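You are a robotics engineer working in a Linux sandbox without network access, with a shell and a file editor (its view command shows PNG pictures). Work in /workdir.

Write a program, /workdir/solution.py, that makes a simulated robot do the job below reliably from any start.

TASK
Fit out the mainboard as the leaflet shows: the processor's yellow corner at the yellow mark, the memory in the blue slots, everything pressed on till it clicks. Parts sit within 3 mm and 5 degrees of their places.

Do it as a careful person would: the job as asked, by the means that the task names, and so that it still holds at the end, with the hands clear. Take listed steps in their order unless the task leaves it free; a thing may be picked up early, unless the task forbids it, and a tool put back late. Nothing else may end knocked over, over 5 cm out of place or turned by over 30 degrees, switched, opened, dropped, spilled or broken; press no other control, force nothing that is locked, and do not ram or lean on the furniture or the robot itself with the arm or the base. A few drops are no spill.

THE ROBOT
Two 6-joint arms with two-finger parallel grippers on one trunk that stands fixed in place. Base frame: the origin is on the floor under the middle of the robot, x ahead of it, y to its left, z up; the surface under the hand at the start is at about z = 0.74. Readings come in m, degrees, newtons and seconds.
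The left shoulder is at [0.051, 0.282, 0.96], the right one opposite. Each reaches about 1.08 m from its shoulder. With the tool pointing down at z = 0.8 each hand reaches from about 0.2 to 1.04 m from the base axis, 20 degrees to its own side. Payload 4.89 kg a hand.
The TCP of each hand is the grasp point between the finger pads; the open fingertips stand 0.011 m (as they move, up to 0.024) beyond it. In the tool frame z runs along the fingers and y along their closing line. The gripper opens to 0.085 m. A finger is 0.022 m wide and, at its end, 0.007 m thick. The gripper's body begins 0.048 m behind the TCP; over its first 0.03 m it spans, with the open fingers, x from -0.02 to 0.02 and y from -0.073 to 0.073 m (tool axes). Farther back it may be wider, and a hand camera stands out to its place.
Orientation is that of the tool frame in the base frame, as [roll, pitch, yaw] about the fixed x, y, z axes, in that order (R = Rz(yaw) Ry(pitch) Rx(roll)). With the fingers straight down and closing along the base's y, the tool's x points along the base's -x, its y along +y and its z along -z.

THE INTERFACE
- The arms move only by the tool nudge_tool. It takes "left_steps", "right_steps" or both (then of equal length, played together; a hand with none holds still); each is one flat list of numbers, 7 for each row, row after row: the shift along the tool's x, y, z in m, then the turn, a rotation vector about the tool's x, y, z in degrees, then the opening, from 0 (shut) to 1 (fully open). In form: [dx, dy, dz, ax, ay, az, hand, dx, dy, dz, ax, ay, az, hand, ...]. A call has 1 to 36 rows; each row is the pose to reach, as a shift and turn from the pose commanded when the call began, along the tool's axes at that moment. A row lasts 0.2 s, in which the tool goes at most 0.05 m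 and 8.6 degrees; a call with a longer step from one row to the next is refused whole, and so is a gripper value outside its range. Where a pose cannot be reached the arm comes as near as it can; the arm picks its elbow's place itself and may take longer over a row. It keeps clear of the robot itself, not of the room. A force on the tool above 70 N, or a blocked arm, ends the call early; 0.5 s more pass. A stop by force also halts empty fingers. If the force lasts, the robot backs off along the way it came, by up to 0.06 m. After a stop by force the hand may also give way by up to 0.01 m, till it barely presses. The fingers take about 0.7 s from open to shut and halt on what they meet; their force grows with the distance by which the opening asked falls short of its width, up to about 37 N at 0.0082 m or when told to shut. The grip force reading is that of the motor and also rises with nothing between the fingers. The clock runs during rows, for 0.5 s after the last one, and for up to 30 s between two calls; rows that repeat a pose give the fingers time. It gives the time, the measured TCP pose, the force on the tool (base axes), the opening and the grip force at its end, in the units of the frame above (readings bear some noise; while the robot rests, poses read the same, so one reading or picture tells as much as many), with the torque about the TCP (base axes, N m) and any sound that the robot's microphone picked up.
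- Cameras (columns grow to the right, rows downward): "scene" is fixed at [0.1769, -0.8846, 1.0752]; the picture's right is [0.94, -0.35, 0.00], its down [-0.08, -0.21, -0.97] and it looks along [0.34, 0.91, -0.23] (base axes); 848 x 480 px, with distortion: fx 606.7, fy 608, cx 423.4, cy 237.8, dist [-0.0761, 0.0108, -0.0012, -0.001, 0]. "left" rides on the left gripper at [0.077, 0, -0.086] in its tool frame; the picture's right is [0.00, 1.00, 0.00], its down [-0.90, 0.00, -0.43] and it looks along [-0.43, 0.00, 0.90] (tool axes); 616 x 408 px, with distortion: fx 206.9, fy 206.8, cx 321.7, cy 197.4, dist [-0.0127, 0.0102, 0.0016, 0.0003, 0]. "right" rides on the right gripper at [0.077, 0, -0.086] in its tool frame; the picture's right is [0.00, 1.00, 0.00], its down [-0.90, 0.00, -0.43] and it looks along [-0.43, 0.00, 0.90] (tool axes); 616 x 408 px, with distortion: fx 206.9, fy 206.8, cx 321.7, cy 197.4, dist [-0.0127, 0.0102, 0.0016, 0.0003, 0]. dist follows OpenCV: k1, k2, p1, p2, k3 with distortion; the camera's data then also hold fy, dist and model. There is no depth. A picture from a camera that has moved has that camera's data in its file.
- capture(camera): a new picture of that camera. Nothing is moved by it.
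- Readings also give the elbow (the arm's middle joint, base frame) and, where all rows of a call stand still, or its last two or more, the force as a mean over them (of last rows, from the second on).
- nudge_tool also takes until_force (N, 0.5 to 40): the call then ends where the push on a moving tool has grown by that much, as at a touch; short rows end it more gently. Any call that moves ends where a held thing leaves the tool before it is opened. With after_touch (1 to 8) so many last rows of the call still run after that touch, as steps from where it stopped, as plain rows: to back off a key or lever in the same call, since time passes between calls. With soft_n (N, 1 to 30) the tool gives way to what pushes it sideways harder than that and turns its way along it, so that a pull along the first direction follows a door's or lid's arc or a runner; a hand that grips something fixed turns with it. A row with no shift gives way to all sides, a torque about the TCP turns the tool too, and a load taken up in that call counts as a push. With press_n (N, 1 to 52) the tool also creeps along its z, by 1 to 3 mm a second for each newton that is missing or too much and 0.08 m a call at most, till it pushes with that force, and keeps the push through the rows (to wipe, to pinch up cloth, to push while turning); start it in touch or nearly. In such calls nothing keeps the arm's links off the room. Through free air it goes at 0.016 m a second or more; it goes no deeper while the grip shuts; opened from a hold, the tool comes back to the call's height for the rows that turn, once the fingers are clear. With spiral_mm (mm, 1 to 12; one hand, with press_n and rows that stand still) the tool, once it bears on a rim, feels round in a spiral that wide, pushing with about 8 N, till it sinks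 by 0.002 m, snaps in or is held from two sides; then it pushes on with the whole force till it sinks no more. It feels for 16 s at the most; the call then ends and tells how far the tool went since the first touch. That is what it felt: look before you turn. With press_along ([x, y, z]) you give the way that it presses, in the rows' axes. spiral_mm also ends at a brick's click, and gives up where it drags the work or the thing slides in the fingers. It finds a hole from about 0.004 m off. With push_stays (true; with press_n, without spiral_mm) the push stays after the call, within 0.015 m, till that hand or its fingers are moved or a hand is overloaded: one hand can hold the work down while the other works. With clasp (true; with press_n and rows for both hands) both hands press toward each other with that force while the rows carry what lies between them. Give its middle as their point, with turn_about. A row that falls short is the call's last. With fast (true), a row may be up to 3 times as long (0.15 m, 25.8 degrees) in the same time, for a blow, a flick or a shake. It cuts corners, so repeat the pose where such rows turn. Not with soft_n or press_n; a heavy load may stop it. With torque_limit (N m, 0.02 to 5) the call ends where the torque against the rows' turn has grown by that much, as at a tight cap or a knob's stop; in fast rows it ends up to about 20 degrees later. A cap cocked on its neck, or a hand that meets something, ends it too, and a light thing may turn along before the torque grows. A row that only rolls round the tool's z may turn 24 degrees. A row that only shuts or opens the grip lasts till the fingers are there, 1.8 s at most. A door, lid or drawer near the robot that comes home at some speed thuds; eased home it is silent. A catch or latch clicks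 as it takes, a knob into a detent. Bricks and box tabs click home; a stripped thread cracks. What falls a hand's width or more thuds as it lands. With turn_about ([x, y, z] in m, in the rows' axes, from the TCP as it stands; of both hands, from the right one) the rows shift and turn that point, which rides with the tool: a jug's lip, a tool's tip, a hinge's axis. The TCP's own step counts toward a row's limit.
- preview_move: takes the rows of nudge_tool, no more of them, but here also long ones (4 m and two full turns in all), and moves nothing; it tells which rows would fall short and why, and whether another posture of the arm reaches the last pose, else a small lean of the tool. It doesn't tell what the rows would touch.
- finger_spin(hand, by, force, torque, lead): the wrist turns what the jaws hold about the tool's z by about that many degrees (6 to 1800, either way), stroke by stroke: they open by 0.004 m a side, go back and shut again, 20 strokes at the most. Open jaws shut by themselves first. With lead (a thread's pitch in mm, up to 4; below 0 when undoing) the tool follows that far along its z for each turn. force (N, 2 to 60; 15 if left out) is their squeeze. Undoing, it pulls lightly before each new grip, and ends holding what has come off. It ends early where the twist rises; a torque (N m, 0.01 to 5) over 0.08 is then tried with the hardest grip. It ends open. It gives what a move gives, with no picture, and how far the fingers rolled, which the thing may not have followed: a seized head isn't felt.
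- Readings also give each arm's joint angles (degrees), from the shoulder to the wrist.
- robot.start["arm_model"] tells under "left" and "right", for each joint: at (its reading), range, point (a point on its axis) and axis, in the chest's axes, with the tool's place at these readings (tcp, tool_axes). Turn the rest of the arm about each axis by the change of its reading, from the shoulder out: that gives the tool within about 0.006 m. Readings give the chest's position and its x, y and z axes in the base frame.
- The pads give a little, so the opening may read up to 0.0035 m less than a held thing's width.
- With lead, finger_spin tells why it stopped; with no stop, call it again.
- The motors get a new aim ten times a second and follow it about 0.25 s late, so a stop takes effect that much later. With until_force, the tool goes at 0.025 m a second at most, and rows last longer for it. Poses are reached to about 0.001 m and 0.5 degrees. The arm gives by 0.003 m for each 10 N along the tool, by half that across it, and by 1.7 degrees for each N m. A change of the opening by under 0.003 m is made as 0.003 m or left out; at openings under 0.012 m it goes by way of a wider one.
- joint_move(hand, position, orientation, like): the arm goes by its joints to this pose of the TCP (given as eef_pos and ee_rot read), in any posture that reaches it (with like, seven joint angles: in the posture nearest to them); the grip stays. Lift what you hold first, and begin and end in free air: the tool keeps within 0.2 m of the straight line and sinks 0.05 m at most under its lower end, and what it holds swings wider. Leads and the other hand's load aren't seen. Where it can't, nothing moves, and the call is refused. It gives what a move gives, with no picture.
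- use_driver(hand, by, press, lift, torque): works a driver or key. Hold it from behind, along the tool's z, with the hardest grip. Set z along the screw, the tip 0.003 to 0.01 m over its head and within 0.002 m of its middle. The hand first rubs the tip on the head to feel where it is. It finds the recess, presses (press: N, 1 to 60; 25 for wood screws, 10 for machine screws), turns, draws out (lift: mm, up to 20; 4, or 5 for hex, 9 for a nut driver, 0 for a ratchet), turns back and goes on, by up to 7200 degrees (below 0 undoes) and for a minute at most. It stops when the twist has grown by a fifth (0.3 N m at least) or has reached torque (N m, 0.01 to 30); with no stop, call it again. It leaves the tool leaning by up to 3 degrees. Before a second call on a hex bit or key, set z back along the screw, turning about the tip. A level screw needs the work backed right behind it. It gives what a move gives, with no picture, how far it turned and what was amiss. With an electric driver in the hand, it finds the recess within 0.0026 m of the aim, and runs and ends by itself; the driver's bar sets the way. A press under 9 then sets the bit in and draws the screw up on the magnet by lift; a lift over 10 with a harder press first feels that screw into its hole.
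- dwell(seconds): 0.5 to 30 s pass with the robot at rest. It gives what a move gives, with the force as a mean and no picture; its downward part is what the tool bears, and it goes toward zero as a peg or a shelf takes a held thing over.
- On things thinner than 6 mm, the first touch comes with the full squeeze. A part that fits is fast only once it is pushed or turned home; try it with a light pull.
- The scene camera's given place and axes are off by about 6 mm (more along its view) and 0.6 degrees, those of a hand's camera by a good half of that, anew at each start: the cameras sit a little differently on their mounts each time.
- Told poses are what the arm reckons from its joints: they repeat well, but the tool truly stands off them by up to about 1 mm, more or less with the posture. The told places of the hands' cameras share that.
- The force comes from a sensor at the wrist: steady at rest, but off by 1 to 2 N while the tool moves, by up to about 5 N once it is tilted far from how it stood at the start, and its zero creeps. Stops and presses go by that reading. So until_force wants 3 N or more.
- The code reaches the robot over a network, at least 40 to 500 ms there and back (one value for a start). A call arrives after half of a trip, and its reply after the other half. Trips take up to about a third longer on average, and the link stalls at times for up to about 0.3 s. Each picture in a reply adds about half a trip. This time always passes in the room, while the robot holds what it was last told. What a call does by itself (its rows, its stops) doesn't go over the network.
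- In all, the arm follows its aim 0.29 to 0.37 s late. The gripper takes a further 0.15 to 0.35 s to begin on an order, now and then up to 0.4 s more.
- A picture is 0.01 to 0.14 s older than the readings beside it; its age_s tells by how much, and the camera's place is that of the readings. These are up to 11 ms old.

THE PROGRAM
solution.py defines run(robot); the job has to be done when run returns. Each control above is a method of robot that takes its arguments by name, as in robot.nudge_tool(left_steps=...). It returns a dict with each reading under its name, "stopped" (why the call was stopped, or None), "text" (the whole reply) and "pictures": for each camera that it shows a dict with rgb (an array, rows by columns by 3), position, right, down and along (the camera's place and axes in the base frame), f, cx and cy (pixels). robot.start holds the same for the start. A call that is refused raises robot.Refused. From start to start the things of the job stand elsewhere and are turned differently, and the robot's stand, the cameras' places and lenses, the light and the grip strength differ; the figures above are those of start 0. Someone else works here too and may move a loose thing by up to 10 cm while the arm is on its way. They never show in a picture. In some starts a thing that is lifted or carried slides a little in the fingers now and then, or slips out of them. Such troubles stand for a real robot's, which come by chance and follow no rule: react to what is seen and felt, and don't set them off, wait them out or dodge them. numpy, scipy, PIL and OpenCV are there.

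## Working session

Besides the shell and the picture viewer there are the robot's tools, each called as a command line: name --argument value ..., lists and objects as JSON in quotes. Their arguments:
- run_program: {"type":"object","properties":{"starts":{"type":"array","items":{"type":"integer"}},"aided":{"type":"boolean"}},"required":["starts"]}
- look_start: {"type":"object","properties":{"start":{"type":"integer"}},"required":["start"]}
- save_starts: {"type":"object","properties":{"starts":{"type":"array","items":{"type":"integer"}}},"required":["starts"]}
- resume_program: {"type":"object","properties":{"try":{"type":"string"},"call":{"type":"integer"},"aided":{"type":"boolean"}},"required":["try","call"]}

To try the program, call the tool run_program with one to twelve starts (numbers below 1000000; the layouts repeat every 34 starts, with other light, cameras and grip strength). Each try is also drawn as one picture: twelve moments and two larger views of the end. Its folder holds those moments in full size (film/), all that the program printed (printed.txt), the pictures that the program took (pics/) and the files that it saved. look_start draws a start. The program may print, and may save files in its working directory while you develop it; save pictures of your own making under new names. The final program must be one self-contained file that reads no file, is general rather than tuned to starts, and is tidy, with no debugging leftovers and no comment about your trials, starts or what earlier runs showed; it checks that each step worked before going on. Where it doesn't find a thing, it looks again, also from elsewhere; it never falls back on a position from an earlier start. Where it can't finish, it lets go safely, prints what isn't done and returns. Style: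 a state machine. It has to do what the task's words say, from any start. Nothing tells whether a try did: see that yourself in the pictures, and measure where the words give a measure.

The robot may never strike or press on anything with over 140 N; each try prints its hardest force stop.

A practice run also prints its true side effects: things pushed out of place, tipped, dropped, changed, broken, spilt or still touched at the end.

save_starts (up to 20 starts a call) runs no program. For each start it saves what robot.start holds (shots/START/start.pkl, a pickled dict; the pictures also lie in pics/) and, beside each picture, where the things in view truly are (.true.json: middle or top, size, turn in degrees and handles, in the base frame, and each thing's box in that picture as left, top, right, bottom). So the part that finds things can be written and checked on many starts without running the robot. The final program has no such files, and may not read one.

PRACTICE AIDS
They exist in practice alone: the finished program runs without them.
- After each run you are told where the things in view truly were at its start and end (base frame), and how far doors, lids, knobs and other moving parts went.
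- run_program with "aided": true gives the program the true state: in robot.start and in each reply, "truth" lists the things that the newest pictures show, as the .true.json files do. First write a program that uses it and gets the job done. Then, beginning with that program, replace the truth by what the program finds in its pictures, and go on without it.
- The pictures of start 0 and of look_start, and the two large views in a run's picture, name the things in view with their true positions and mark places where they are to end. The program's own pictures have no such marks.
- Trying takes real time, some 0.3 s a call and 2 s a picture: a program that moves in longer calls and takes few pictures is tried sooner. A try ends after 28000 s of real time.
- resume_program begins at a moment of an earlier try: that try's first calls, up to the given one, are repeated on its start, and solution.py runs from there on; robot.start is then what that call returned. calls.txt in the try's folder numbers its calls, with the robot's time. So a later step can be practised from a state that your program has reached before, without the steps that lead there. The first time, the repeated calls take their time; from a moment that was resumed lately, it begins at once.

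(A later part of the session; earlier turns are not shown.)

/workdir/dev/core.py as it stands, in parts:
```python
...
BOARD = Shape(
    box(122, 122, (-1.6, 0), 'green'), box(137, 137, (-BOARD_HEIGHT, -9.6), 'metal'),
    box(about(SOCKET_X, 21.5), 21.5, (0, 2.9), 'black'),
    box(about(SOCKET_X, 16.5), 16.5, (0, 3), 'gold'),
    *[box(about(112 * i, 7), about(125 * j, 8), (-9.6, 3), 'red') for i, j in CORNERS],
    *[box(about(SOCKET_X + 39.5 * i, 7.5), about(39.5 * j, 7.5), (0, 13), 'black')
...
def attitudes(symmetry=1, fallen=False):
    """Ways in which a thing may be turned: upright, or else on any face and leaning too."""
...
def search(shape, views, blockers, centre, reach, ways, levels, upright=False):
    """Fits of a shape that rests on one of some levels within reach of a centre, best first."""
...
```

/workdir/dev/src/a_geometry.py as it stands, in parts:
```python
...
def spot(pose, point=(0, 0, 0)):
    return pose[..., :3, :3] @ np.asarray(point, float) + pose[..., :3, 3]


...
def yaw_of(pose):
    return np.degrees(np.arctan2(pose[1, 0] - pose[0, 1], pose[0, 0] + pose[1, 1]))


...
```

```bash
cd /workdir; cat dev/src/c1_vision.py dev/src/c2_search.py
```

```text
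# ----------------------------------------------------------------------------------- vision

Fit = namedtuple('Fit', 'pose quality spread')


def camera_pose(picture):
    pose = shift(*np.multiply(picture['position'], 1000))
    axes = np.column_stack([picture[name] for name in ('right', 'down', 'along')])
    pose[:3, :3] = Rotation.from_matrix(axes).as_matrix()
    return pose


class View:
    """An undistorted, white-balanced picture, where it was taken from, and the hands in it."""

    def __init__(self, picture, pose, gains, hands):
        self.focal = float(picture['f'])
        self.centre = np.array([picture['cx'], picture['cy']], float)
        ideal = np.array([[self.focal, 0, picture['cx']], [0, self.focal, picture['cy']], [0, 0, 1]])
        lens = ideal.copy()
        lens[1, 1] = picture.get('fy', self.focal)
        rgb = np.asarray(picture['rgb'], np.float32)
        self.size = np.array(rgb.shape[1::-1])
        maps = cv2.initUndistortRectifyMap(lens, np.array(picture.get('dist', [0] * 5), float),
                                           None, ideal, rgb.shape[1::-1], cv2.CV_32FC1)
        self.rgb = cv2.remap(rgb, *maps, cv2.INTER_CUBIC, borderMode=cv2.BORDER_REPLICATE)
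        self.rgb = cv2.GaussianBlur(self.rgb, (0, 0), 0.6) * np.float32(gains)
        self.pose, self.hands = pose, hands

    @property
    def eye(self):
        return spot(self.pose)

    def pixels(self, local):
        """Pixel positions of points given in the camera's frame."""
        return self.centre + self.focal * local[..., :2] / np.maximum(local[..., 2:], 1.0)

    def project(self, points):
        return self.pixels(carry(inv(self.pose), points))

    def rays(self, pixels):
        return np.c_[(pixels - self.centre) / self.focal, np.ones(len(pixels))] @ self.pose[:3, :3].T

    def on_level(self, pixels, z):
        rays = self.rays(pixels)
        return self.eye + rays * (z - self.eye[Z]) / np.minimum(rays[:, 2:], -0.01)

    def grain(self, points):
        """The size of a pixel at some points."""
        return np.maximum((points - self.eye) @ self.pose[:3, Z], 20.0) / self.focal

    @cached_property
    def edge_distance(self):
        edges = cv2.Canny(np.clip(self.rgb, 0, 255).astype(np.uint8), 30, 60)
        return cv2.distanceTransform(255 - edges, cv2.DIST_L2, 3)

    @cached_property
    def open_pixels(self):
        """A coarse mask of the pixels that no hand covers."""
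        columns, rows = np.meshgrid(*(np.arange(2, n + 2, 4) for n in self.size))
        far = self.eye + 600 * self.rays(np.c_[columns.ravel(), rows.ravel()])
        return ~hidden(self.eye, far, self.hands).reshape(rows.shape)

    def framed(self, pixels):
        return np.all((pixels > 3) & (pixels < self.size - 4), -1)

    def shows(self, pixels):
        cell = np.clip(pixels, 0, self.size - 1).astype(int) >> 2
        return self.framed(pixels) & self.open_pixels[cell[..., 1], cell[..., 0]]

    def colours(self, pixels):
        flat = np.clip(pixels, -9, 9999).astype(np.float32).reshape(len(pixels), -1, 2)
        found = cv2.remap(self.rgb, flat, None, cv2.INTER_LINEAR, borderMode=cv2.BORDER_REPLICATE)
        return found.reshape(pixels.shape[:-1] + (3,))

    @cached_property
    def specks(self):
        """Pixel positions of the small bright components on green circuit board."""
        red = self.rgb[..., 0]
        blob = cv2.GaussianBlur(red, (0, 0), 0.8) - cv2.GaussianBlur(red, (0, 0), 2.4)
        ground = cv2.medianBlur(np.clip(self.rgb, 0, 255).astype(np.uint8), 9).astype(int)
        green = ground[..., 1] > np.maximum(ground[..., 0] + 12, ground[..., 2] + 8)
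        green = cv2.erode(green.astype(np.uint8), np.ones((5, 5)), borderValue=0)
        v, u = np.nonzero((blob == cv2.dilate(blob, np.ones((5, 5)))) & (blob > 9) & (green > 0))
        return np.c_[u + summit(blob[v, u - 1], blob[v, u], blob[v, u + 1]),
                     v + summit(blob[v - 1, u], blob[v, u], blob[v + 1, u])]


def summit(before, peak, after):
    """Where the parabola through three neighbouring samples has its top."""
    return np.clip((after - before) / np.maximum(2 * (2 * peak - before - after), 1e-6), -0.5, 0.5)


def contrast(first, second):
    return norm(first - second, axis=-1) / (norm(first + second, axis=-1) / 2 + 40)


def edge_likeness(inside, outside, inner, outer):
    """How well the colours on the two sides of edges fit the tones expected there."""
    same = likeness(outside, inner) * (inner < TONE['grey'])
    beyond = np.where(outer == TONE['other'], 1 - 0.6 * same, likeness(outside, outer))
    return likeness(inside, inner) * (0.3 + 0.7 * beyond)


def rough_scores(shape, poses, views, stride=1):
    """A quick measure, from 0 to 1, of how well each of many poses explains the views."""
    if len(poses) > 1000 * stride:
        return np.concatenate([rough_scores(shape, half, views, stride)
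                               for half in np.array_split(poses, 2)])
    directions, columns = shape.aspects
    columns = [column[:, ::stride] for column in columns]
    faces, edges, weight = np.zeros((3, len(poses)))
    for view in views:
        local = inv(view.pose) @ poses
        middle = spot(local, shape.middle)
        seen = np.flatnonzero(view.shows(view.pixels(middle)))
        if not len(seen):
            continue
        local, middle = local[seen], middle[seen]
        aspect = np.argmin(np.einsum('ni,nij->nj', middle, local[:, :3, :3]) @ directions.T, 1)
        points, across, inner, outer, surface, tones = (column[aspect] for column in columns)
        gap = across * np.maximum(1.3 * middle[:, Z] / view.focal, shape.radius / 40)[:, None, None]
        pixels = view.pixels(carry(local, np.hstack([points - gap, points + gap, surface])))
        inside, outside, face = np.split(view.colours(pixels), 3, 1)
        shown = view.shows(pixels[:, -tones.shape[1]:])
        sharp = np.minimum(contrast(inside, outside) / 0.35, 1)
        faces[seen] += np.mean(likeness(face, tones) * shown, 1)
        edges[seen] += np.mean(sharp * edge_likeness(inside, outside, inner, outer), 1)
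        weight[seen] += shown.mean(1)
    weight = np.maximum(weight, min(len(views), 2) * 0.9)
    return faces / weight * (0.2 + 0.8 * edges / weight)


def climb(shape, poses, views, spread, rounds=10, brood=24):
    """Improves each pose by random steps that shrink from round to round."""
    random = np.random.default_rng(0)
    rows = np.arange(len(poses))
    for scale in np.geomspace(1, 0.15, rounds):
        steps = random.normal(size=(len(poses), brood, 6)) * spread * scale
        steps *= random.random(steps.shape) < 0.6
        steps[:, 0] = 0
        trials = stepped(poses[:, None], steps, shape.middle)
        scores = rough_scores(shape, trials.reshape(-1, 4, 4), views).reshape(len(poses), brood)
        poses = trials[rows, scores.argmax(1)]
    return poses, scores.max(1)


class EdgeSearch:
    """A shape's outline in one view, with the picture's edges that lie across each point."""

    OFFSETS = np.arange(-18, 19) * 0.5

    def __init__(self, view, shape, pose, blockers):
        self.view = view
        grain = view.grain(spot(pose, shape.middle))
        line = shape.outline(spot(inv(pose), view.eye), 0.9 * grain)
        sides = [carry(pose, line.points + way * grain * line.across) for way in (-1.5, 1.5)]
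        pixels = view.project(carry(pose, line.points))
        covered = hidden(view.eye, np.vstack(sides), [*blockers, *view.hands]).reshape(2, -1)
        keep = view.framed(pixels) & ~covered.any(0)
        self.points, self.pixels = line.points[keep], pixels[keep]
        if not keep.any():
            return
        along = unit(np.cross(carry(pose, self.points) - view.eye, (sides[1] - sides[0])[keep]))
        tangent = unit(view.project(carry(pose, self.points) + along) - self.pixels)
        self.normals = np.c_[tangent[:, 1], -tangent[:, 0]]
        track = self.pixels[:, None] + self.normals[:, None] * self.OFFSETS[:, None]
        left, right = (view.colours(track + way * tangent[:, None]) for way in (-0.7, 0.7))
        colour = (left + right) / 2
        slope = norm(colour[:, 3:-1] - colour[:, 1:-3], axis=-1)
        before, slope, after = slope[:, :-2], slope[:, 1:-1], slope[:, 2:]
        self.places = self.OFFSETS[3:-3] + 0.5 * summit(before, slope, after)
        step = contrast(colour[:, 4:-2], colour[:, 2:-4]) - 0.7 * contrast(left, right)[:, 3:-3]
        fitting = edge_likeness(colour[:, :-6], colour[:, 6:],
                                line.inner[keep, None], line.outer[keep, None])
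        self.merits = ((slope >= before) & (slope > after)) * np.clip(step / 0.12 - 0.12, 0, 1)
        self.merits = self.merits * (0.1 + 0.9 * fitting)

    def pull(self, pose, pivot, blur):
        """Jacobian, pixel misses and weights of the outline points under a pose."""
        world = carry(pose, self.points)
        local = carry(inv(self.view.pose), world)
        now = np.sum((self.view.pixels(local) - self.pixels) * self.normals, 1)
        misses = self.places - now[:, None]
        weights = self.merits * np.exp(-0.5 * (misses / blur) ** 2)
        miss = np.sum(weights ** 2 * misses, 1) / (np.sum(weights ** 2, 1) + 1e-9)
        depth = local[:, 2:]
        slope = np.c_[self.normals, -np.sum(self.normals * local[:, :2] / depth, 1)]
        slope = slope * self.view.focal / depth @ self.view.pose[:3, :3].T
        return np.c_[slope, np.cross(world - spot(pose, pivot), slope)], miss, weights.max(1)


def doubt(shifts, turns, frame=np.eye(4)):
    """The information matrix of a pose known to so many mm and degrees along a frame's axes."""
    axes = np.kron(np.eye(2), frame[:3, :3])
    sigma = np.r_[np.broadcast_to(shifts, 3), np.radians(np.broadcast_to(turns, 3))]
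    return axes @ np.diag(sigma ** -2.0) @ axes.T


def refine(shape, pose, views, blockers, prior=None, blurs=(4.0, 2.0, 1.0)):
    """Draws a shape's outline onto the pictures' edges; prior is a pose and its information."""
    expected, information = prior or (pose, doubt(8, 15))
    for blur in blurs:
        searches = [EdgeSearch(view, shape, pose, blockers) for view in views]
        searches = [search for search in searches if len(search.points)]
        if not searches:
            return Fit(pose, 0.0, np.inf)
        for width in blur * np.array([1, 1, 0.85, 0.7, 0.7]):
            pulls = [search.pull(pose, shape.middle, width) for search in searches]
            slopes, misses, weights = (np.concatenate(column) for column in zip(*pulls))
            weighted = slopes.T * weights / max(width, 1.0) ** 2
            total = weighted @ slopes + information
            drift = step_between(pose, expected, shape.middle)
            pose = stepped(pose, np.linalg.solve(total, weighted @ misses + information @ drift),
                           shape.middle)
    agreement = [colour_agreement(shape, pose, search.view, blockers) for search in searches]
    quality = weights.sum() / (len(weights) + 8) * np.mean(np.concatenate(agreement + [[0.5]]))
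    return Fit(pose, quality, np.sqrt(np.linalg.eigvalsh(inv(total)[:3, :3])[-1]))


def colour_agreement(shape, pose, view, blockers):
    """How well the picture's colours fit at those surface points that the view shows."""
    points, tones = shape.surface(spot(inv(pose), view.eye), 16)
    points = carry(pose, points)
    pixels = view.project(points)
    keep = view.framed(pixels) & ~hidden(view.eye, points, [*blockers, *view.hands])
    return likeness(view.colours(pixels[keep]), tones[keep]) if keep.any() else np.zeros(0)


def attitudes(symmetry=1, fallen=False):
    """Ways in which a thing may be turned: upright, or else on any face and leaning too."""
    leans = [shift()]
    if fallen:
        spins = np.arange(0, 360 / symmetry, 90)
        leans += [turn('x', angle) @ turn('z', spin) for angle in (45, 90, 135) for spin in spins]
        leans.append(turn('x', 180))
    return [turn('z', yaw) @ lean for lean in leans
            for yaw in np.arange(0, 360 / (symmetry if abs(lean[Z, Z]) > 0.99 else 1), 15)]


def promising(shape, points, views):
    """Which points have one of a shape's main tones, and edges around them, in most views."""
    share = np.bincount(shape.aspects[1][-1].ravel()) / shape.aspects[1][-1].size
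    votes, seen = np.zeros((2, len(points)))
    for view in views:
        pixels = view.project(points)
        shown = np.flatnonzero(view.shows(pixels))
        if len(shown):
            column, row = pixels[shown].round().astype(int).T
            fitting = np.max([likeness(view.rgb[row, column], tone)
                              for tone in np.flatnonzero(share > 0.15)], 0)
            near_edge = view.edge_distance[row, column] < 0.7 * shape.radius / view.grain(points[shown])
            votes[shown] += (fitting > 0.4) & near_edge
            seen[shown] += 1
    return votes > 0.6 * seen


def distinct(shape, poses, scores, count):
    """The best of many poses, leaving out near copies and crowds in one place."""
    order = np.argsort(-scores)[:4000]
    poses, chosen = poses[order], []
    middles, crowd = spot(poses, shape.middle), np.zeros(len(order))
    while len(chosen) < count and crowd.min() < 1:
        best = np.argmax(crowd < 1)
        chosen.append(poses[best])
        near = norm(middles - middles[best], axis=1) < 0.6 * shape.radius
        alike = np.sum(poses[:, :3, :3] * poses[best, :3, :3], (1, 2)) > 2.7
        crowd += near * np.where(alike, 1, 2.5 / count)
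    return np.array(chosen)


def search(shape, views, blockers, centre, reach, ways, levels, upright=False):
    """Fits of a shape that rests on one of some levels within reach of a centre, best first."""
    spacing = max(3.5, shape.radius / 7)
    across = [np.arange(-(r // spacing), r // spacing + 1) * spacing for r in np.broadcast_to(reach, 2)]
    grid = np.stack(np.meshgrid(*across), -1).reshape(-1, 2) + centre[:2]

    @lru_cache(None)
    def middles(height):
        points = np.c_[grid, np.full(len(grid), height)]
        return points[promising(shape, points, views)]

    poses = []
    for way, level in product(ways, levels):
        points = middles(round(level - carry(way, shape.corners - shape.middle)[:, Z].min()))
        poses.append(np.tile(way, (len(points), 1, 1)))
        poses[-1][:, :3, 3] = points - spot(way, shape.middle)
    poses = np.concatenate(poses)
    if not len(poses):
        return []
    for stride, keep in ((8, 20000), (3, 3000)):
        if len(poses) > keep:
            poses = poses[np.argsort(-rough_scores(shape, poses, views, stride))[:keep]]
    poses = distinct(shape, poses, rough_scores(shape, poses, views), 25)
    spread = [spacing / 2] * 2 + ([0, 0, 0] if upright else [3, 0.2, 0.2]) + [0.12]
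    poses = distinct(shape, *climb(shape, poses, views, np.array(spread)), 8)
    information = doubt((10, 10, 1), (0.3, 0.3, 10)) if upright else doubt(8, 15)
    fits = [refine(shape, pose, views, blockers, (pose, information)) for pose in poses]
    return sorted(fits, key=lambda fit: -fit.quality)


def right_way_round(kind, pose, views, blockers):
    """Of the turns that give a part the same outline, the one that its marks and fins show."""
    def evidence(turned):
        total = 0.0
        for view, (point, tone) in product(views, kind.marks):
            mark = carry(turned, np.array([point], float))
            pixel = view.project(mark)
            if view.framed(pixel)[0] and not hidden(
                    view.eye, mark, [Body(kind.shape, turned), *blockers, *view.hands])[0]:
                total += likeness(view.colours(pixel), TONE[tone])[0] - 0.3
        if kind.finned:
            *half, top = kind.shape.corners.max(0)
            span = np.linspace(-0.5, 0.5, 24) * min(half)
            face = carry(turned, np.array([(x, y, top) for x in span for y in span]))
            for view in views:
                grey = view.colours(view.project(face)).mean(1).reshape(24, 24)
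                total += np.abs(np.diff(grey, 2, 1)).mean() - np.abs(np.diff(grey, 2, 0)).mean()
        return total

    turns = range(max(kind.lookalikes // kind.symmetry, 1))
    return max((pose @ turn('z', 360 * k / kind.lookalikes) for k in turns), key=evidence)
```

```bash
cd /workdir; cat dev/src/d_hand.py dev/src/e_board.py; cat dev/t_model.py; cat dev/viz.py; cat dev/mont.py; ls runs shots
```

```text
# ------------------------------------------------------------------------------------ hands

# A hand's frame is the tool frame turned so that z points up and x ahead with the fingers down.
UPRIGHT = turn('y', 180)
SPAN = 85.0


class Setback(Exception):
    """A step did not go as planned."""


def fingertip(opening):
    """How far the fingertips stand beyond the TCP."""
    return np.sqrt(57.5 ** 2 - (opening / 2 - 5.5) ** 2) - 33


@lru_cache(None)
def gripper(opening):
    inner, tip = opening / 2, -fingertip(opening)
    elbow = (62 + 0.07 * opening, 64 + 0.28 * opening)
    sections = [
        (11, [(inner, tip), (inner + 7, tip), (inner + 7, tip + 38), (inner, tip + 38)]),
        (8, [(inner + 6, tip + 4), (inner + 9, tip + 4), (inner + 15, tip + 25),
             (inner + 15, tip + 40), (inner + 6, tip + 40)]),
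        (15, [(inner + 1, tip + 38), (inner + 16, tip + 37), (inner + 32, tip + 47), elbow,
              (elbow[0] - 8, elbow[1] + 12), (8, 80)])]
    fingers = [prism([(side * y, z) for y, z in section], (-half, half), axis=X)
               for half, section in sections for side in (1, -1)]
    return Shape(*fingers, box(20, 28, (48, 80)), drum(40, (66, 150), sides=8),
                 drum(55, (150, 300), sides=8), box((-105, -40), 25, (88, 130)))


class Hand:
    """One arm with its gripper and camera."""

    UPPER_AND_FOREARM, WRIST_OFFSET, WRIST_LINK, TOOL_LENGTH = 817.0, 134.0, 100.0, 242.0

    def __init__(self, robot, side):
        self.robot, self.side = robot, side
        self.outward = 1 if side == 'left' else -1
        self.read(robot.start)
        base = np.add(robot.start['arm_model'][side]['point'][0], robot.start['chest position'])
        self.shoulder = base * 1000
        self.correction = np.eye(4)
        self.gains = None

    def read(self, reply):
        position = np.multiply(reply[self.side + '_eef_pos'], 1000)
        self.pose = shift(*position) @ turn('xyz', reply[self.side + '_ee_rot']) @ UPRIGHT
        self.width = reply[self.side + '_grip_width'] * 1000
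        self.force = np.array(reply[self.side + '_contact_force'])
        self.stopped = reply['stopped']
        self.clicked = any(line.startswith('heard') and ('snap' in line or 'click' in line)
                           for line in reply['text'].splitlines())
        self.opening = getattr(self, 'opening', min(self.width, SPAN))

    @property
    def body(self):
        return Body(gripper(round(min(self.width, SPAN))), self.pose)

    def reaches(self, pose):
        """Whether the arm can take a pose without stretching out or twisting to its limit."""
        wrist = spot(pose, (0, 0, self.TOOL_LENGTH)) - self.shoulder
        radius = np.hypot(wrist[X], wrist[Y])
        if radius < 2 * self.WRIST_OFFSET:
            return False
        heading = np.arctan2(wrist[Y], wrist[X]) + self.outward * np.arcsin(self.WRIST_OFFSET / radius)
        lateral = np.array([-np.sin(heading), np.cos(heading), 0])
        link = unit(np.cross(lateral, pose[:3, Z]))
        stretch = norm(wrist - lateral * (wrist @ lateral) - self.WRIST_LINK * link)
        return (stretch < self.UPPER_AND_FOREARM - 8 and link @ pose[:3, X] > -0.95
                and abs(lateral @ pose[:3, Z]) < 0.95)

    def play(self, poses, **limits):
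        """Passes through poses, a row each, reckoned from where the hand stands."""
        tool, rows = inv(self.pose @ UPRIGHT), []
        for pose in poses:
            step = step_between(np.eye(4), tool @ pose @ UPRIGHT)
            rows += [*step[:3] / 1000, *np.degrees(step[3:]), self.opening / SPAN]
        self.read(self.robot.nudge_tool(**{self.side + '_steps': list(map(float, rows))}, **limits))

    def move(self, target, pace=30.0):
        """Moves smoothly along a straight line through free air."""
        start = self.pose
        distance, angle = apart(start, target)
        angle = max(angle, abs(yaw_of(target) - yaw_of(start)))
        count = int(np.ceil(max(distance / pace, angle / 4.5, 1)))
        shares = (1 - np.cos(np.pi * np.arange(1, count + 1) / count)) / 2
        poses = [blend(start, target, share) for share in shares] + [target]
        for first in range(0, len(poses), 26):
            chunk = poses[first:first + 26]
            self.play([poses[first - 1]] * (first > 0) + chunk)
            if self.stopped:
                raise Setback(self.stopped)
        distance, angle = apart(self.pose, target)
        if distance > 6 or angle > 3:
            raise Setback('the arm fell short of its aim')

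    def settle(self, target):
        """Takes out what is left between the hand and a target close by."""
        for _ in range(3):
            distance, angle = apart(self.pose, target)
            if distance < 0.2 and angle < 0.2:
                break
            self.move(target)

    def lower(self, depth, force, stride=1.5, way=(0, 0, -1)):
        """Moves slowly by up to `depth` till it meets a force; tells whether it did."""
        count = int(np.clip(np.ceil(depth / stride), 1, 34))
        poses = [shift(*np.multiply(way, depth * min(row / count, 1))) @ self.pose
                 for row in range(1, count + 2)]
        self.play(poses, until_force=force)
        return bool(self.stopped)

    def grip(self, opening):
        self.opening = float(np.clip(opening, 0, SPAN))
        self.play([self.pose] * 2)

    def look(self, other):
        picture = self.robot.capture(camera=self.side)['pictures'][self.side]
        if self.gains is None:
            self.gains = TABLE_GREY / table_colour(picture['rgb'])
        pose = camera_pose(picture) @ self.correction
        return View(picture, pose, self.gains, [self.body, other.body])


def blend(start, end, share):
    """A hand pose between two others; the yaw never passes through the back."""
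    yaws = np.array([yaw_of(start), yaw_of(end)])
    leans = [step_between(turn('z', yaw), pose) for yaw, pose in zip(yaws, (start, end))]
    weights = np.array([1 - share, share])
    return stepped(turn('z', weights @ yaws), weights @ leans)


def table_colour(rgb):
    """The commonest light and nearly grey colour of a picture."""
    colours = np.asarray(rgb, float)[::4, ::4].reshape(-1, 3)
    light = colours.mean(1) > np.percentile(colours.mean(1), 60)
    colours = colours[light & (np.ptp(colours, axis=1) < 0.35 * colours.max(1))]
    colour = np.median(colours, 0)
    for _ in range(4):
        distance = norm(colours - colour, axis=1)
        colour = np.median(colours[distance <= np.median(distance)], 0)
    return colour


# ------------------------------------------------------------------- the board as a yardstick

def match_fiducials(view, board, play):
    """Pairs the board's fiducials with a view's specks, which may be off by `play`."""
    pixels = view.specks
    found = carry(inv(board), view.on_level(pixels, spot(board)[Z]))[:, :2]
    offsets = (FIDUCIALS[None, :, :2] - found[:, None]).reshape(-1, 2)
    offsets = offsets[norm(offsets, axis=1) < play]
    if len(offsets) < 8:
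        return FIDUCIALS[:0], pixels[:0]
    votes = cKDTree(offsets).query_ball_point(offsets, 1.2, return_length=True)
    mapped, rows = found + offsets[votes.argmax()], np.c_[found, np.ones(len(found))]
    for tolerance in (1.6, 1.3, 1.0, 0.9):
        distance, index = cKDTree(FIDUCIALS[:, :2]).query(mapped)
        close = distance < tolerance
        if close.sum() < 8:
            return FIDUCIALS[:0], pixels[:0]
        mapped = rows @ np.linalg.lstsq(rows[close], FIDUCIALS[index[close], :2], rcond=None)[0]
    return FIDUCIALS[index[close]], pixels[close]


def solve(misses, sigmas):
    """The small step, of about the given size, that leaves the least pixel misses."""
    def residuals(scaled):
        miss = misses(scaled * sigmas).ravel() / 0.3
        return np.r_[miss / (1 + (miss / 2) ** 2) ** 0.25, scaled]

    return least_squares(residuals, np.zeros(len(sigmas))).x * sigmas


def calibrate(views, board):
    """How a camera sits off its given place, and the board's pose, from views of the board."""
    pairs = [(view, *match_fiducials(view, board, 16)) for view in views]
    pairs = [pair for pair in pairs if len(pair[1]) >= 20]
    if len(pairs) < 4:
        raise Setback('the mainboard is not seen well enough')

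    def misses(step):
        mount, pose = stepped(np.eye(4), step[:6]), stepped(board, step[6:])
        return np.vstack([view.pixels(carry(inv(view.pose @ mount) @ pose, points)) - pixels
                          for view, points, pixels in pairs])

    step = solve(misses, np.array([4, 4, 4, 0.01, 0.01, 0.01, 10, 10, 5, 1e-5, 1e-5, 0.03]))
    return stepped(np.eye(4), step[:6]), levelled(stepped(board, step[6:]))


def register(view, board):
    """Corrects a view's pose by the fiducials that it shows."""
    points, pixels = match_fiducials(view, board, 5)

    def misses(step):
        return view.pixels(carry(inv(stepped(view.pose, step)) @ board, points)) - pixels

    view.pose = stepped(view.pose, solve(misses, np.array([0.7] * 3 + [0.002] * 3)))
    return view


import pickle
np.set_printoptions(precision=2,suppress=True,linewidth=200)
def run(robot):
    T0=robot.start['truth']
    c=[t for t in T0 if t['name']=='red video card'][0]['centre']
    board=shift(c[0]*1e3+89,c[1]*1e3-262.6,759.6)
    L,R=Hand(robot,'left'),Hand(robot,'right');O={L:R,R:L};log=[]
    def look(H,tag,part=None):
        v=H.look(O[H]);log.append(dict(tag=tag,side=H.side,pose=v.pose,hands=[(h.pose,h.width) for h in (H,O[H])],part=part,gains=H.gains,board=board,corr=H.correction));pickle.dump(log,open('log.pkl','wb'));return v
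    def aside(H): H.move(board@shift(-40,H.outward*300,230)@turn('x',-H.outward*20))
    for H in(L,R): H.move(shift(600,H.outward*250,1060))
    for H in(L,R): look(H,'first')
    bs=[]
    for H in(L,R):
        vs=[]
        for x,y,z,e in [(10,0,80,(0,0,0)),(20,30,75,(0,0,60)),(20,-30,75,(0,0,-60)),(30,-H.outward*10,85,(-H.outward*30,0,0)),(30,0,90,(H.outward*20,0,0)),(0,0,90,(0,-20,0))]:
            H.move(board@shift(x,y,z)@turn('xyz',e));vs.append(look(H,'cal'))
        print([len(match_fiducials(v,board,16)[0]) for v in vs])
        H.correction,b=calibrate(vs,board);bs.append(b)
        print(H.side,step_between(np.eye(4),H.correction)*[1,1,1,57,57,57],spot(b),yaw_of(b))
        H.grip(0);H.move(b@shift(-30,-30,fingertip(0)+20));H.settle(b@shift(-30,-30,fingertip(0)+6));H.lower(10,4,0.5)
        print('touch',spot(H.pose)[2]-fingertip(0)-spot(b)[2],H.force,H.width);H.move(board@shift(0,0,120))
        aside(H)
    board=blend(bs[0],bs[1],.5)
    def job(H,n,src,off,zt,yaw,w,op,sym=None,dz=0):
        t=min([t for t in T0 if t['name']==n],key=lambda t:norm(np.array(t['centre'][:2])*1e3-spot(board,(*src,0))[:2]))
        p=np.array(t['centre'])*1e3+[*off,0];B=O[H];o=B.outward
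        if sym: yaw=(t['yaw']+90+yaw+sym/2)%sym-sym/2
        G=shift(p[0],p[1],zt+fingertip(w))@turn('z',yaw)
        H.opening=op;H.move(shift(z=150)@G);H.move(shift(z=40)@G);H.settle(shift(z=40)@G);H.lower(40,5,5);H.grip(0);w0=H.width
        H.move(shift(z=25)@G,8);H.move(shift(z=140)@G);print(n,w0,H.width,H.force)
        P=board@shift(-70,0,100)
        H.move(P@shift(z=fingertip(w)+dz)@turn('z',o*20))
        B.move(P@shift(40,o*100,-15)@turn('x',-o*40)@shift(z=24))
        for h in (H,B):
            v=look(h,'station',n);p0=v.pose;register(v,board);print('  reg',h.side,len(match_fiducials(v,board,5)[0]),step_between(p0,v.pose)*[1,1,1,57,57,57])
        aside(B)
        P=board@shift(-70,0,230)
        H.move(P@shift(z=fingertip(w)+dz))
        B.move(P@shift(75,o*60,-25)@turn('x',-o*60)@shift(z=24+(25 if w>30 or 'card' in n or 'mem' in n else 5)))
        look(H,'side',n)
        for e in [(0,0,0),(o*35,0,0)]+([(0,0,o*70),(o*35,0,o*70)] if w<30 and 'card' not in n and 'mem' not in n else []):
            try: H.move(P@turn('x',e[0])@turn('z',e[2])@shift(z=fingertip(w)+dz))
            except Setback as x: print('setback',x)
            look(B,'side',n)
        H.move(P@shift(z=fingertip(w)+dz));aside(B)
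        H.move(shift(z=140)@G);H.move(shift(z=30)@G);H.settle(shift(z=30)@G);H.lower(30,5,3);H.grip(op);H.move(shift(z=150)@G);H.opening=0;aside(H)
    for a in [(R,'processor',(0,0),(0,0),751,0,37.5,55,360),(R,'processor heat sink',(0,0),(0,0),752,0,58,85,180),
              (R,'push pin',(80,-336),(0,0),768,0,12,30,None,10),(R,'cooler fan',(0,0),(0,0),743,0,60,80,90),(R,'coin cell',(0,0),(0,0),752.5,0,20,32),
              (L,'narrow heat sink',(0,0),(0,0),753,-90,14,26,180),(L,'memory stick',(60,200),(0,0),767.5,0,1.3,16,None,10),
              (L,'security module',(0,0),(0,0),757,-90,4,16),(L,'blue network card',(0,0),(7,-15),785,-90,2,18,None,15),(L,'red video card',(0,0),(1,-15),790,-90,14,30,None,15)]:
        try: job(*a)
        except Setback as x:
            print('SETBACK',a[1],x)
            for h in (L,R): h.move(shift(y=h.outward*30,z=60)@h.pose);aside(h)
import pickle,glob,json,os
from core import *
np.set_printoptions(precision=2,suppress=True,linewidth=200)
def pic(f):
    p=json.load(open(f[:-4]+'.json'));p['rgb']=cv2.imread(f)[:,:,::-1].copy();return p
class Run:
    def __init__(s,d):
        d=sorted(glob.glob(f'/workdir/runs/{d}'+('' if '_' in d else '*')))[0];s.d=d
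        s.log=pickle.load(open(d+'/log.pkl','rb'))
        F=sorted([f for f in glob.glob(d+'/pics/*.png') if int(os.path.basename(f).split('_')[0])>0],key=lambda f:int(os.path.basename(f).split('_')[0]))
        F=F[len(F)-len(s.log):] if len(F)>len(s.log) else F
        s.e={int(os.path.basename(f).split('_')[0]):(f,l) for f,l in zip(F,s.log)};s.c={};s.ids=list(s.e)
    def __getitem__(s,i):
        if i not in s.c:
            f,l=s.e[i];v=View(pic(f),l['pose'].copy(),l['gains'],[Body(gripper(round(min(w,85))),p) for p,w in l['hands']]);v.l=l;v.i=i;s.c[i]=v
        return s.c[i]
def draw(v,bodies,at=None,half=None,size=450,col=(255,0,255),raw=False,blockers=()):
    if at is None: c=v.size/2;hx,hy=v.size/2
    else: c=v.project(np.array([at]))[0];hx=hy=half/v.grain(at)
    k=size/2/hx;M=np.array([[k,0,k*(hx-c[0])],[0,k,k*(hy-c[1])]])
    im=cv2.warpAffine(v.rgb,M,(size,int(2*hy*k)),flags=cv2.INTER_CUBIC);im=np.ascontiguousarray((255*np.clip(im/255,0,1)**.75).astype(np.uint8))
    for b in bodies:
        eye=spot(inv(b.pose),v.eye)
        if (b.shape.tones==TONE['other']).all() or raw:
            P,T,A,B=b.shape.edges;s=P-eye;P=P[np.sum(s*A,1)*np.sum(s*B,1)<0]
            P=P[b.shape.cast(eye,P)[0]>norm(P-eye,axis=1)-.5]
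        else:
            P=b.shape.outline(eye,0.5).points;P=P[~hidden(v.eye,carry(b.pose,P),[*v.hands,*blockers])]
        P=carry(b.pose,P);P=P[carry(inv(v.pose),P)[:,2]>5]
        for u in v.project(P)@M[:,:2].T+M[:,2]:
            if abs(u).max()<5000: cv2.circle(im,tuple(np.round(u*16).astype(int)),12,col,-1,cv2.LINE_AA,4)
    cv2.putText(im,str(getattr(v,'i','')),(3,14),0,.5,(255,255,0),1)
    return im
def sheet(ims,cols):
    H=max(i.shape[0] for i in ims);W=max(i.shape[1] for i in ims)
    ims=[cv2.copyMakeBorder(i,0,H-i.shape[0],0,W-i.shape[1],0) for i in ims]
    while len(ims)%cols: ims.append(ims[0]*0)
    cv2.imwrite('/tmp/m.png',np.vstack([np.hstack(ims[i:i+cols]) for i in range(0,len(ims),cols)])[:,:,::-1])
def plane(v,T,u,w,k=6,tick=5):
    """rectified picture of the xy plane of frame T (x right, y up) with ticks"""
    a,b=np.meshgrid(np.arange(u[0],u[1],1/k),np.arange(w[1],w[0],-1/k))
    uv=v.project(carry(T,np.c_[a.ravel(),b.ravel(),a.ravel()*0])).reshape(*a.shape,2).astype(np.float32)
    im=np.ascontiguousarray((255*np.clip(cv2.remap(v.rgb,uv,None,cv2.INTER_CUBIC)/255,0,1)**.7).astype(np.uint8))
    xs=[x for x in range(int(u[0]),int(u[1])) if x%tick==0];ys=[y for y in range(int(w[0]),int(w[1])) if y%tick==0]
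    for x in xs:
        for y in ys: cv2.circle(im,(round((x-u[0])*k),round((w[1]-y)*k)),1 if x%(2*tick)==0 and y%(2*tick)==0 else 0,(255,0,255),-1)
        if x%(2*tick)==0: cv2.putText(im,str(x),(int((x-u[0])*k)-8,10),0,.35,(255,255,0),1)
    for y in ys:
        if y%(2*tick)==0: cv2.putText(im,str(y),(0,int((w[1]-y)*k)+4),0,.35,(255,255,0),1)
    return im
if os.path.exists('/tmp/m.png'): os.remove('/tmp/m.png')
import sys,cv2,numpy as np,glob
# mont.py run cols scale [crop x0,y0,x1,y1] ids...
import os
if os.path.exists("/tmp/m.png"): os.remove("/tmp/m.png")
run=sys.argv[1];cols=int(sys.argv[2]);k=float(sys.argv[3]);ids=sys.argv[4:]
crop=None
if ',' in ids[0]: crop=list(map(int,ids[0].split(',')));ids=ids[1:]
ims=[]
for i in ids:
    f=sorted(glob.glob(f'/workdir/runs/{run}*/pics/{i}*.png'))[0]
    im=cv2.imread(f)
    if crop: im=im[crop[1]:crop[3],crop[0]:crop[2]]
    im=(255*(im/255.)**0.8).astype(np.uint8)
    im=cv2.resize(im,None,fx=k,fy=k,interpolation=cv2.INTER_CUBIC)
    cv2.putText(im,f.split('/')[-1][:-4],(3,15),0,0.5,(0,255,255),1);ims.append(im)
H=max(i.shape[0] for i in ims);W=max(i.shape[1] for i in ims)
ims=[cv2.copyMakeBorder(i,0,H-i.shape[0],0,W-i.shape[1],0) for i in ims]
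while len(ims)%cols: ims.append(ims[0]*0)
cv2.imwrite('/tmp/m.png',np.vstack([np.hstack(ims[i:i+cols]) for i in range(0,len(ims),cols)]))
runs:
002_start1
004_start0
005_start23
006_start24
007_start24
008_start10
008_start2
008_start3
008_start4
008_start7
008_start8
009_start3

shots:
0
1
10
11
12
13
14
15
16
17
18
19
2
20
21
22
23
24
25
26
27
28
29
3
30
31
32
33
34
35
36
37
38
39
4
5
6
7
8
9
```

View /workdir/start0/pics/000_scene.png

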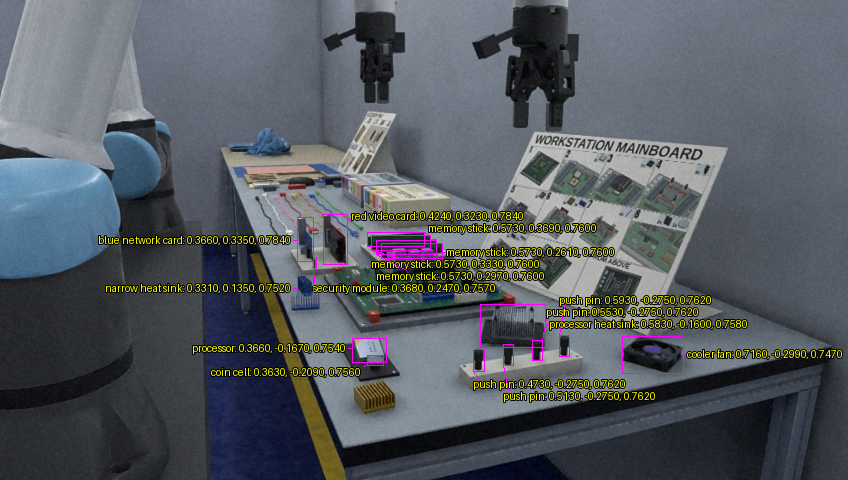

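View /workdir/start0/pics/000_right.png

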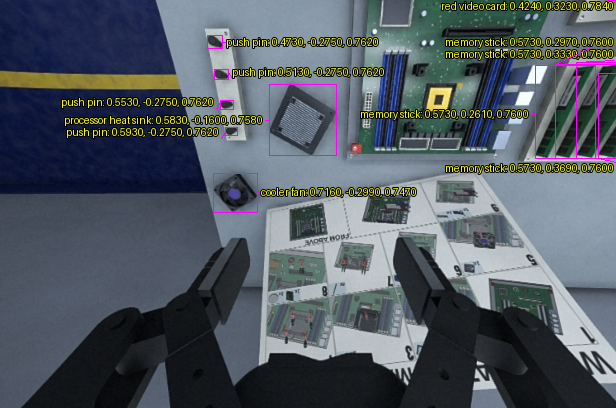

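View /workdir/start0/pics/000_left.png

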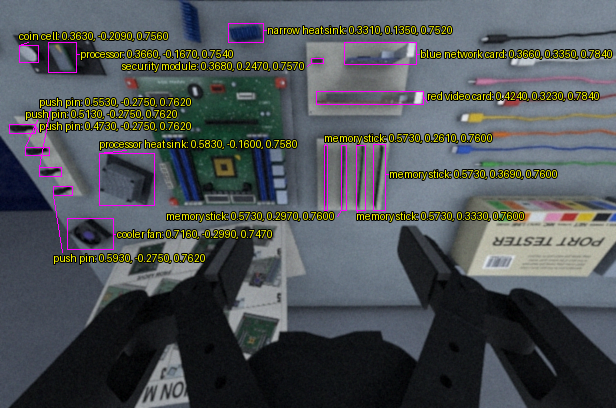

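```bash
cd /workdir/dev; grep -h -o "stopped[^,]\{0,100\}" ../runs/008_start*/printed.txt ../runs/008_start*/calls.txt ../runs/009*/calls.txt 2>/dev/null | sed 's/[0-9.]\+/N/g' | sort | uniq -c | sort -rn | head; head -c 600 ../runs/009*/calls.txt; ./py <<'EOF'
import time
s=pickle.load(open('../shots/0/start.pkl','rb'))
print(s.keys());print(s['arm_model']['left']);print(s['arm_model']['right'])
R=Run('009');vs=[R[3],R[4]]
t=time.time();f=search(BOARD,vs,[],np.array([600,0,0.]),(300,350),attitudes(),[740],True);print(time.time()-t)
for x in f: print(spot(x.pose),yaw_of(x.pose),x.quality,x.spread)
print(R[3].l['board'][:3,3])
EOF
```

```text
    168 stopped in row N (left hand): the force on the tool changed by as much as was asked; the commanded pose no
    134 stopped in row N (right hand): the force on the tool changed by as much as was asked; the commanded pose n
     22 stopped in row N (right hand): the force on the tool changed by as much as was asked; the commanded pose no
     18 stopped in row N (left hand): the force on the tool changed by as much as was asked; the commanded pose now
      2 stopped in row N (left hand): the held thing left the tool; the commanded pose is now the measured one ['st
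      1 stopped in row N (right hand): the held thing left the tool; the commanded pose is now the measured one ['s
1 1.8 s nudge_tool
2 3.5 s nudge_tool
3 3.6 s capture
4 3.7 s capture
5 6.7 s nudge_tool
6 6.8 s capture
7 10.6 s nudge_tool
8 10.7 s capture
9 16.7 s nudge_tool
10 18.1 s nudge_tool
11 18.1 s capture
12 22.1 s nudge_tool
13 22.2 s capture
14 25.6 s nudge_tool
15 25.7 s capture
16 28.1 s nudge_tool
17 28.1 s capture
18 30.7 s nudge_tool
19 32.7 s nudge_tool
20 33.8 s nudge_tool
21 35.0 s nudge_tool
22 36.1 s nudge_tool
23 37.8 s nudge_tool
24 39.6 s nudge_tool
25 42.8 s nudge_tool
26 46.3 s nudge_tool
27 46.4 s capture
28 50.2 s nudge_tool
29 50.3 s capture
30 56.3 s nudge_tool
31 57.6 s nudgedict_keys(['stopped', 'text', 'time', 'left_eef_pos', 'left_ee_rot', 'left_contact_force', 'left_moment', 'left_grip_width', 'left_gripper_force', 'left_joint angles', 'left_elbow', 'right_eef_pos', 'right_ee_rot', 'right_contact_force', 'right_moment', 'right_grip_width', 'right_gripper_force', 'right_joint angles', 'right_elbow', 'chest position', 'chest axes', 'pictures', 'arm_model'])
{'at': [3.93, -4.92, 0.0, 105.19, 100.24, 89.97, 3.97], 'range': [[-170.0, 170.0], [-95.0, 112.0], [0.0, 0.0], [2.0, 164.0], [-66.0, 273.0], [-170.0, 170.0], [-175.0, 175.0]], 'point': [[0.06, 0.42, 0.0], [0.0505, 0.2823, 0.0], [0.0505, 0.2823, 0.0], [0.0232, 0.4155, 0.4234], [0.408, 0.3891, 0.3535], [0.3993, 0.2624, 0.3535], [0.499, 0.2555, 0.2535]], 'axis': [[0.0, 0.0, -1.0], [0.0686, 0.9976, 0.0], [0.0, 0.0, 0.0], [0.0686, 0.9976, 0.0], [-0.0686, -0.9976, 0.0], [0.9976, -0.0686, -0.0006], [0.0006, 0.0005, 1.0]], 'slides': [False, False, False, False, False, False, False], 'tcp': [0.4989, 0.2554, 0.1114], 'tool_axes': [[-1.0, -0.0006, 0.0006], [-0.0006, 1.0, -0.0005], [-0.0006, -0.0005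, -1.0]]}
{'at': [15.36, 19.17, 0.0, 82.47, 101.72, 90.0, 15.44], 'range': [[-170.0, 170.0], [-95.0, 112.0], [0.0, 0.0], [2.0, 164.0], [-66.0, 273.0], [-170.0, 170.0], [-175.0, 175.0]], 'point': [[0.06, -0.42, 0.0], [0.0235, -0.2869, 0.0], [0.0235, -0.2869, 0.0], [0.1927, -0.3763, 0.4014], [0.5629, -0.2746, 0.3223], [0.5293, -0.1521, 0.3223], [0.6259, -0.1256, 0.2225]], 'axis': [[0.0, 0.0, 1.0], [-0.2648, 0.9643, 0.0], [0.0, 0.0, 0.0], [-0.2648, 0.9643, 0.0], [0.2648, -0.9643, 0.0], [-0.9643, -0.2648, -0.0013], [0.0012, 0.0003, -1.0]], 'slides': [False, False, False, False, False, False, False], 'tcp': [0.626, -0.1256, 0.0804], 'tool_axes': [[-1.0, 0.0015, -0.0012], [0.0015, 1.0, 0.0003], [0.0012, 0.0003, -1.0]]}
2.2054898738861084
[611.71  61.48 762.63] -0.08392825375491421 0.2059456376947036 0.177406281109261
[604.81 -83.34 762.21] 0.3371020545758913 0.027479937726449768 0.372575947940347
[658.08  74.61 760.3 ] -156.6466572472147 0.020254657304822496 0.42420980139685815
[594.39 225.93 760.89] 10.42731102302828 0.017288204390308884 0.5408554053990735
[576.63  -4.4  760.17] -90.54953114710601 0.014833769924497302 0.4846495046784914
[601.24 105.13 759.86] -39.99122150718161 0.010567250654575935 0.5198825287729183
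[619.05  45.66 759.59] 55.53765291606128 0.010460012391125074 0.5357126331219209
[570.16 193.87 759.88] 159.9917381915709 0.007031563353632494 0.6490133423328261
[613.   60.4 759.6]
```

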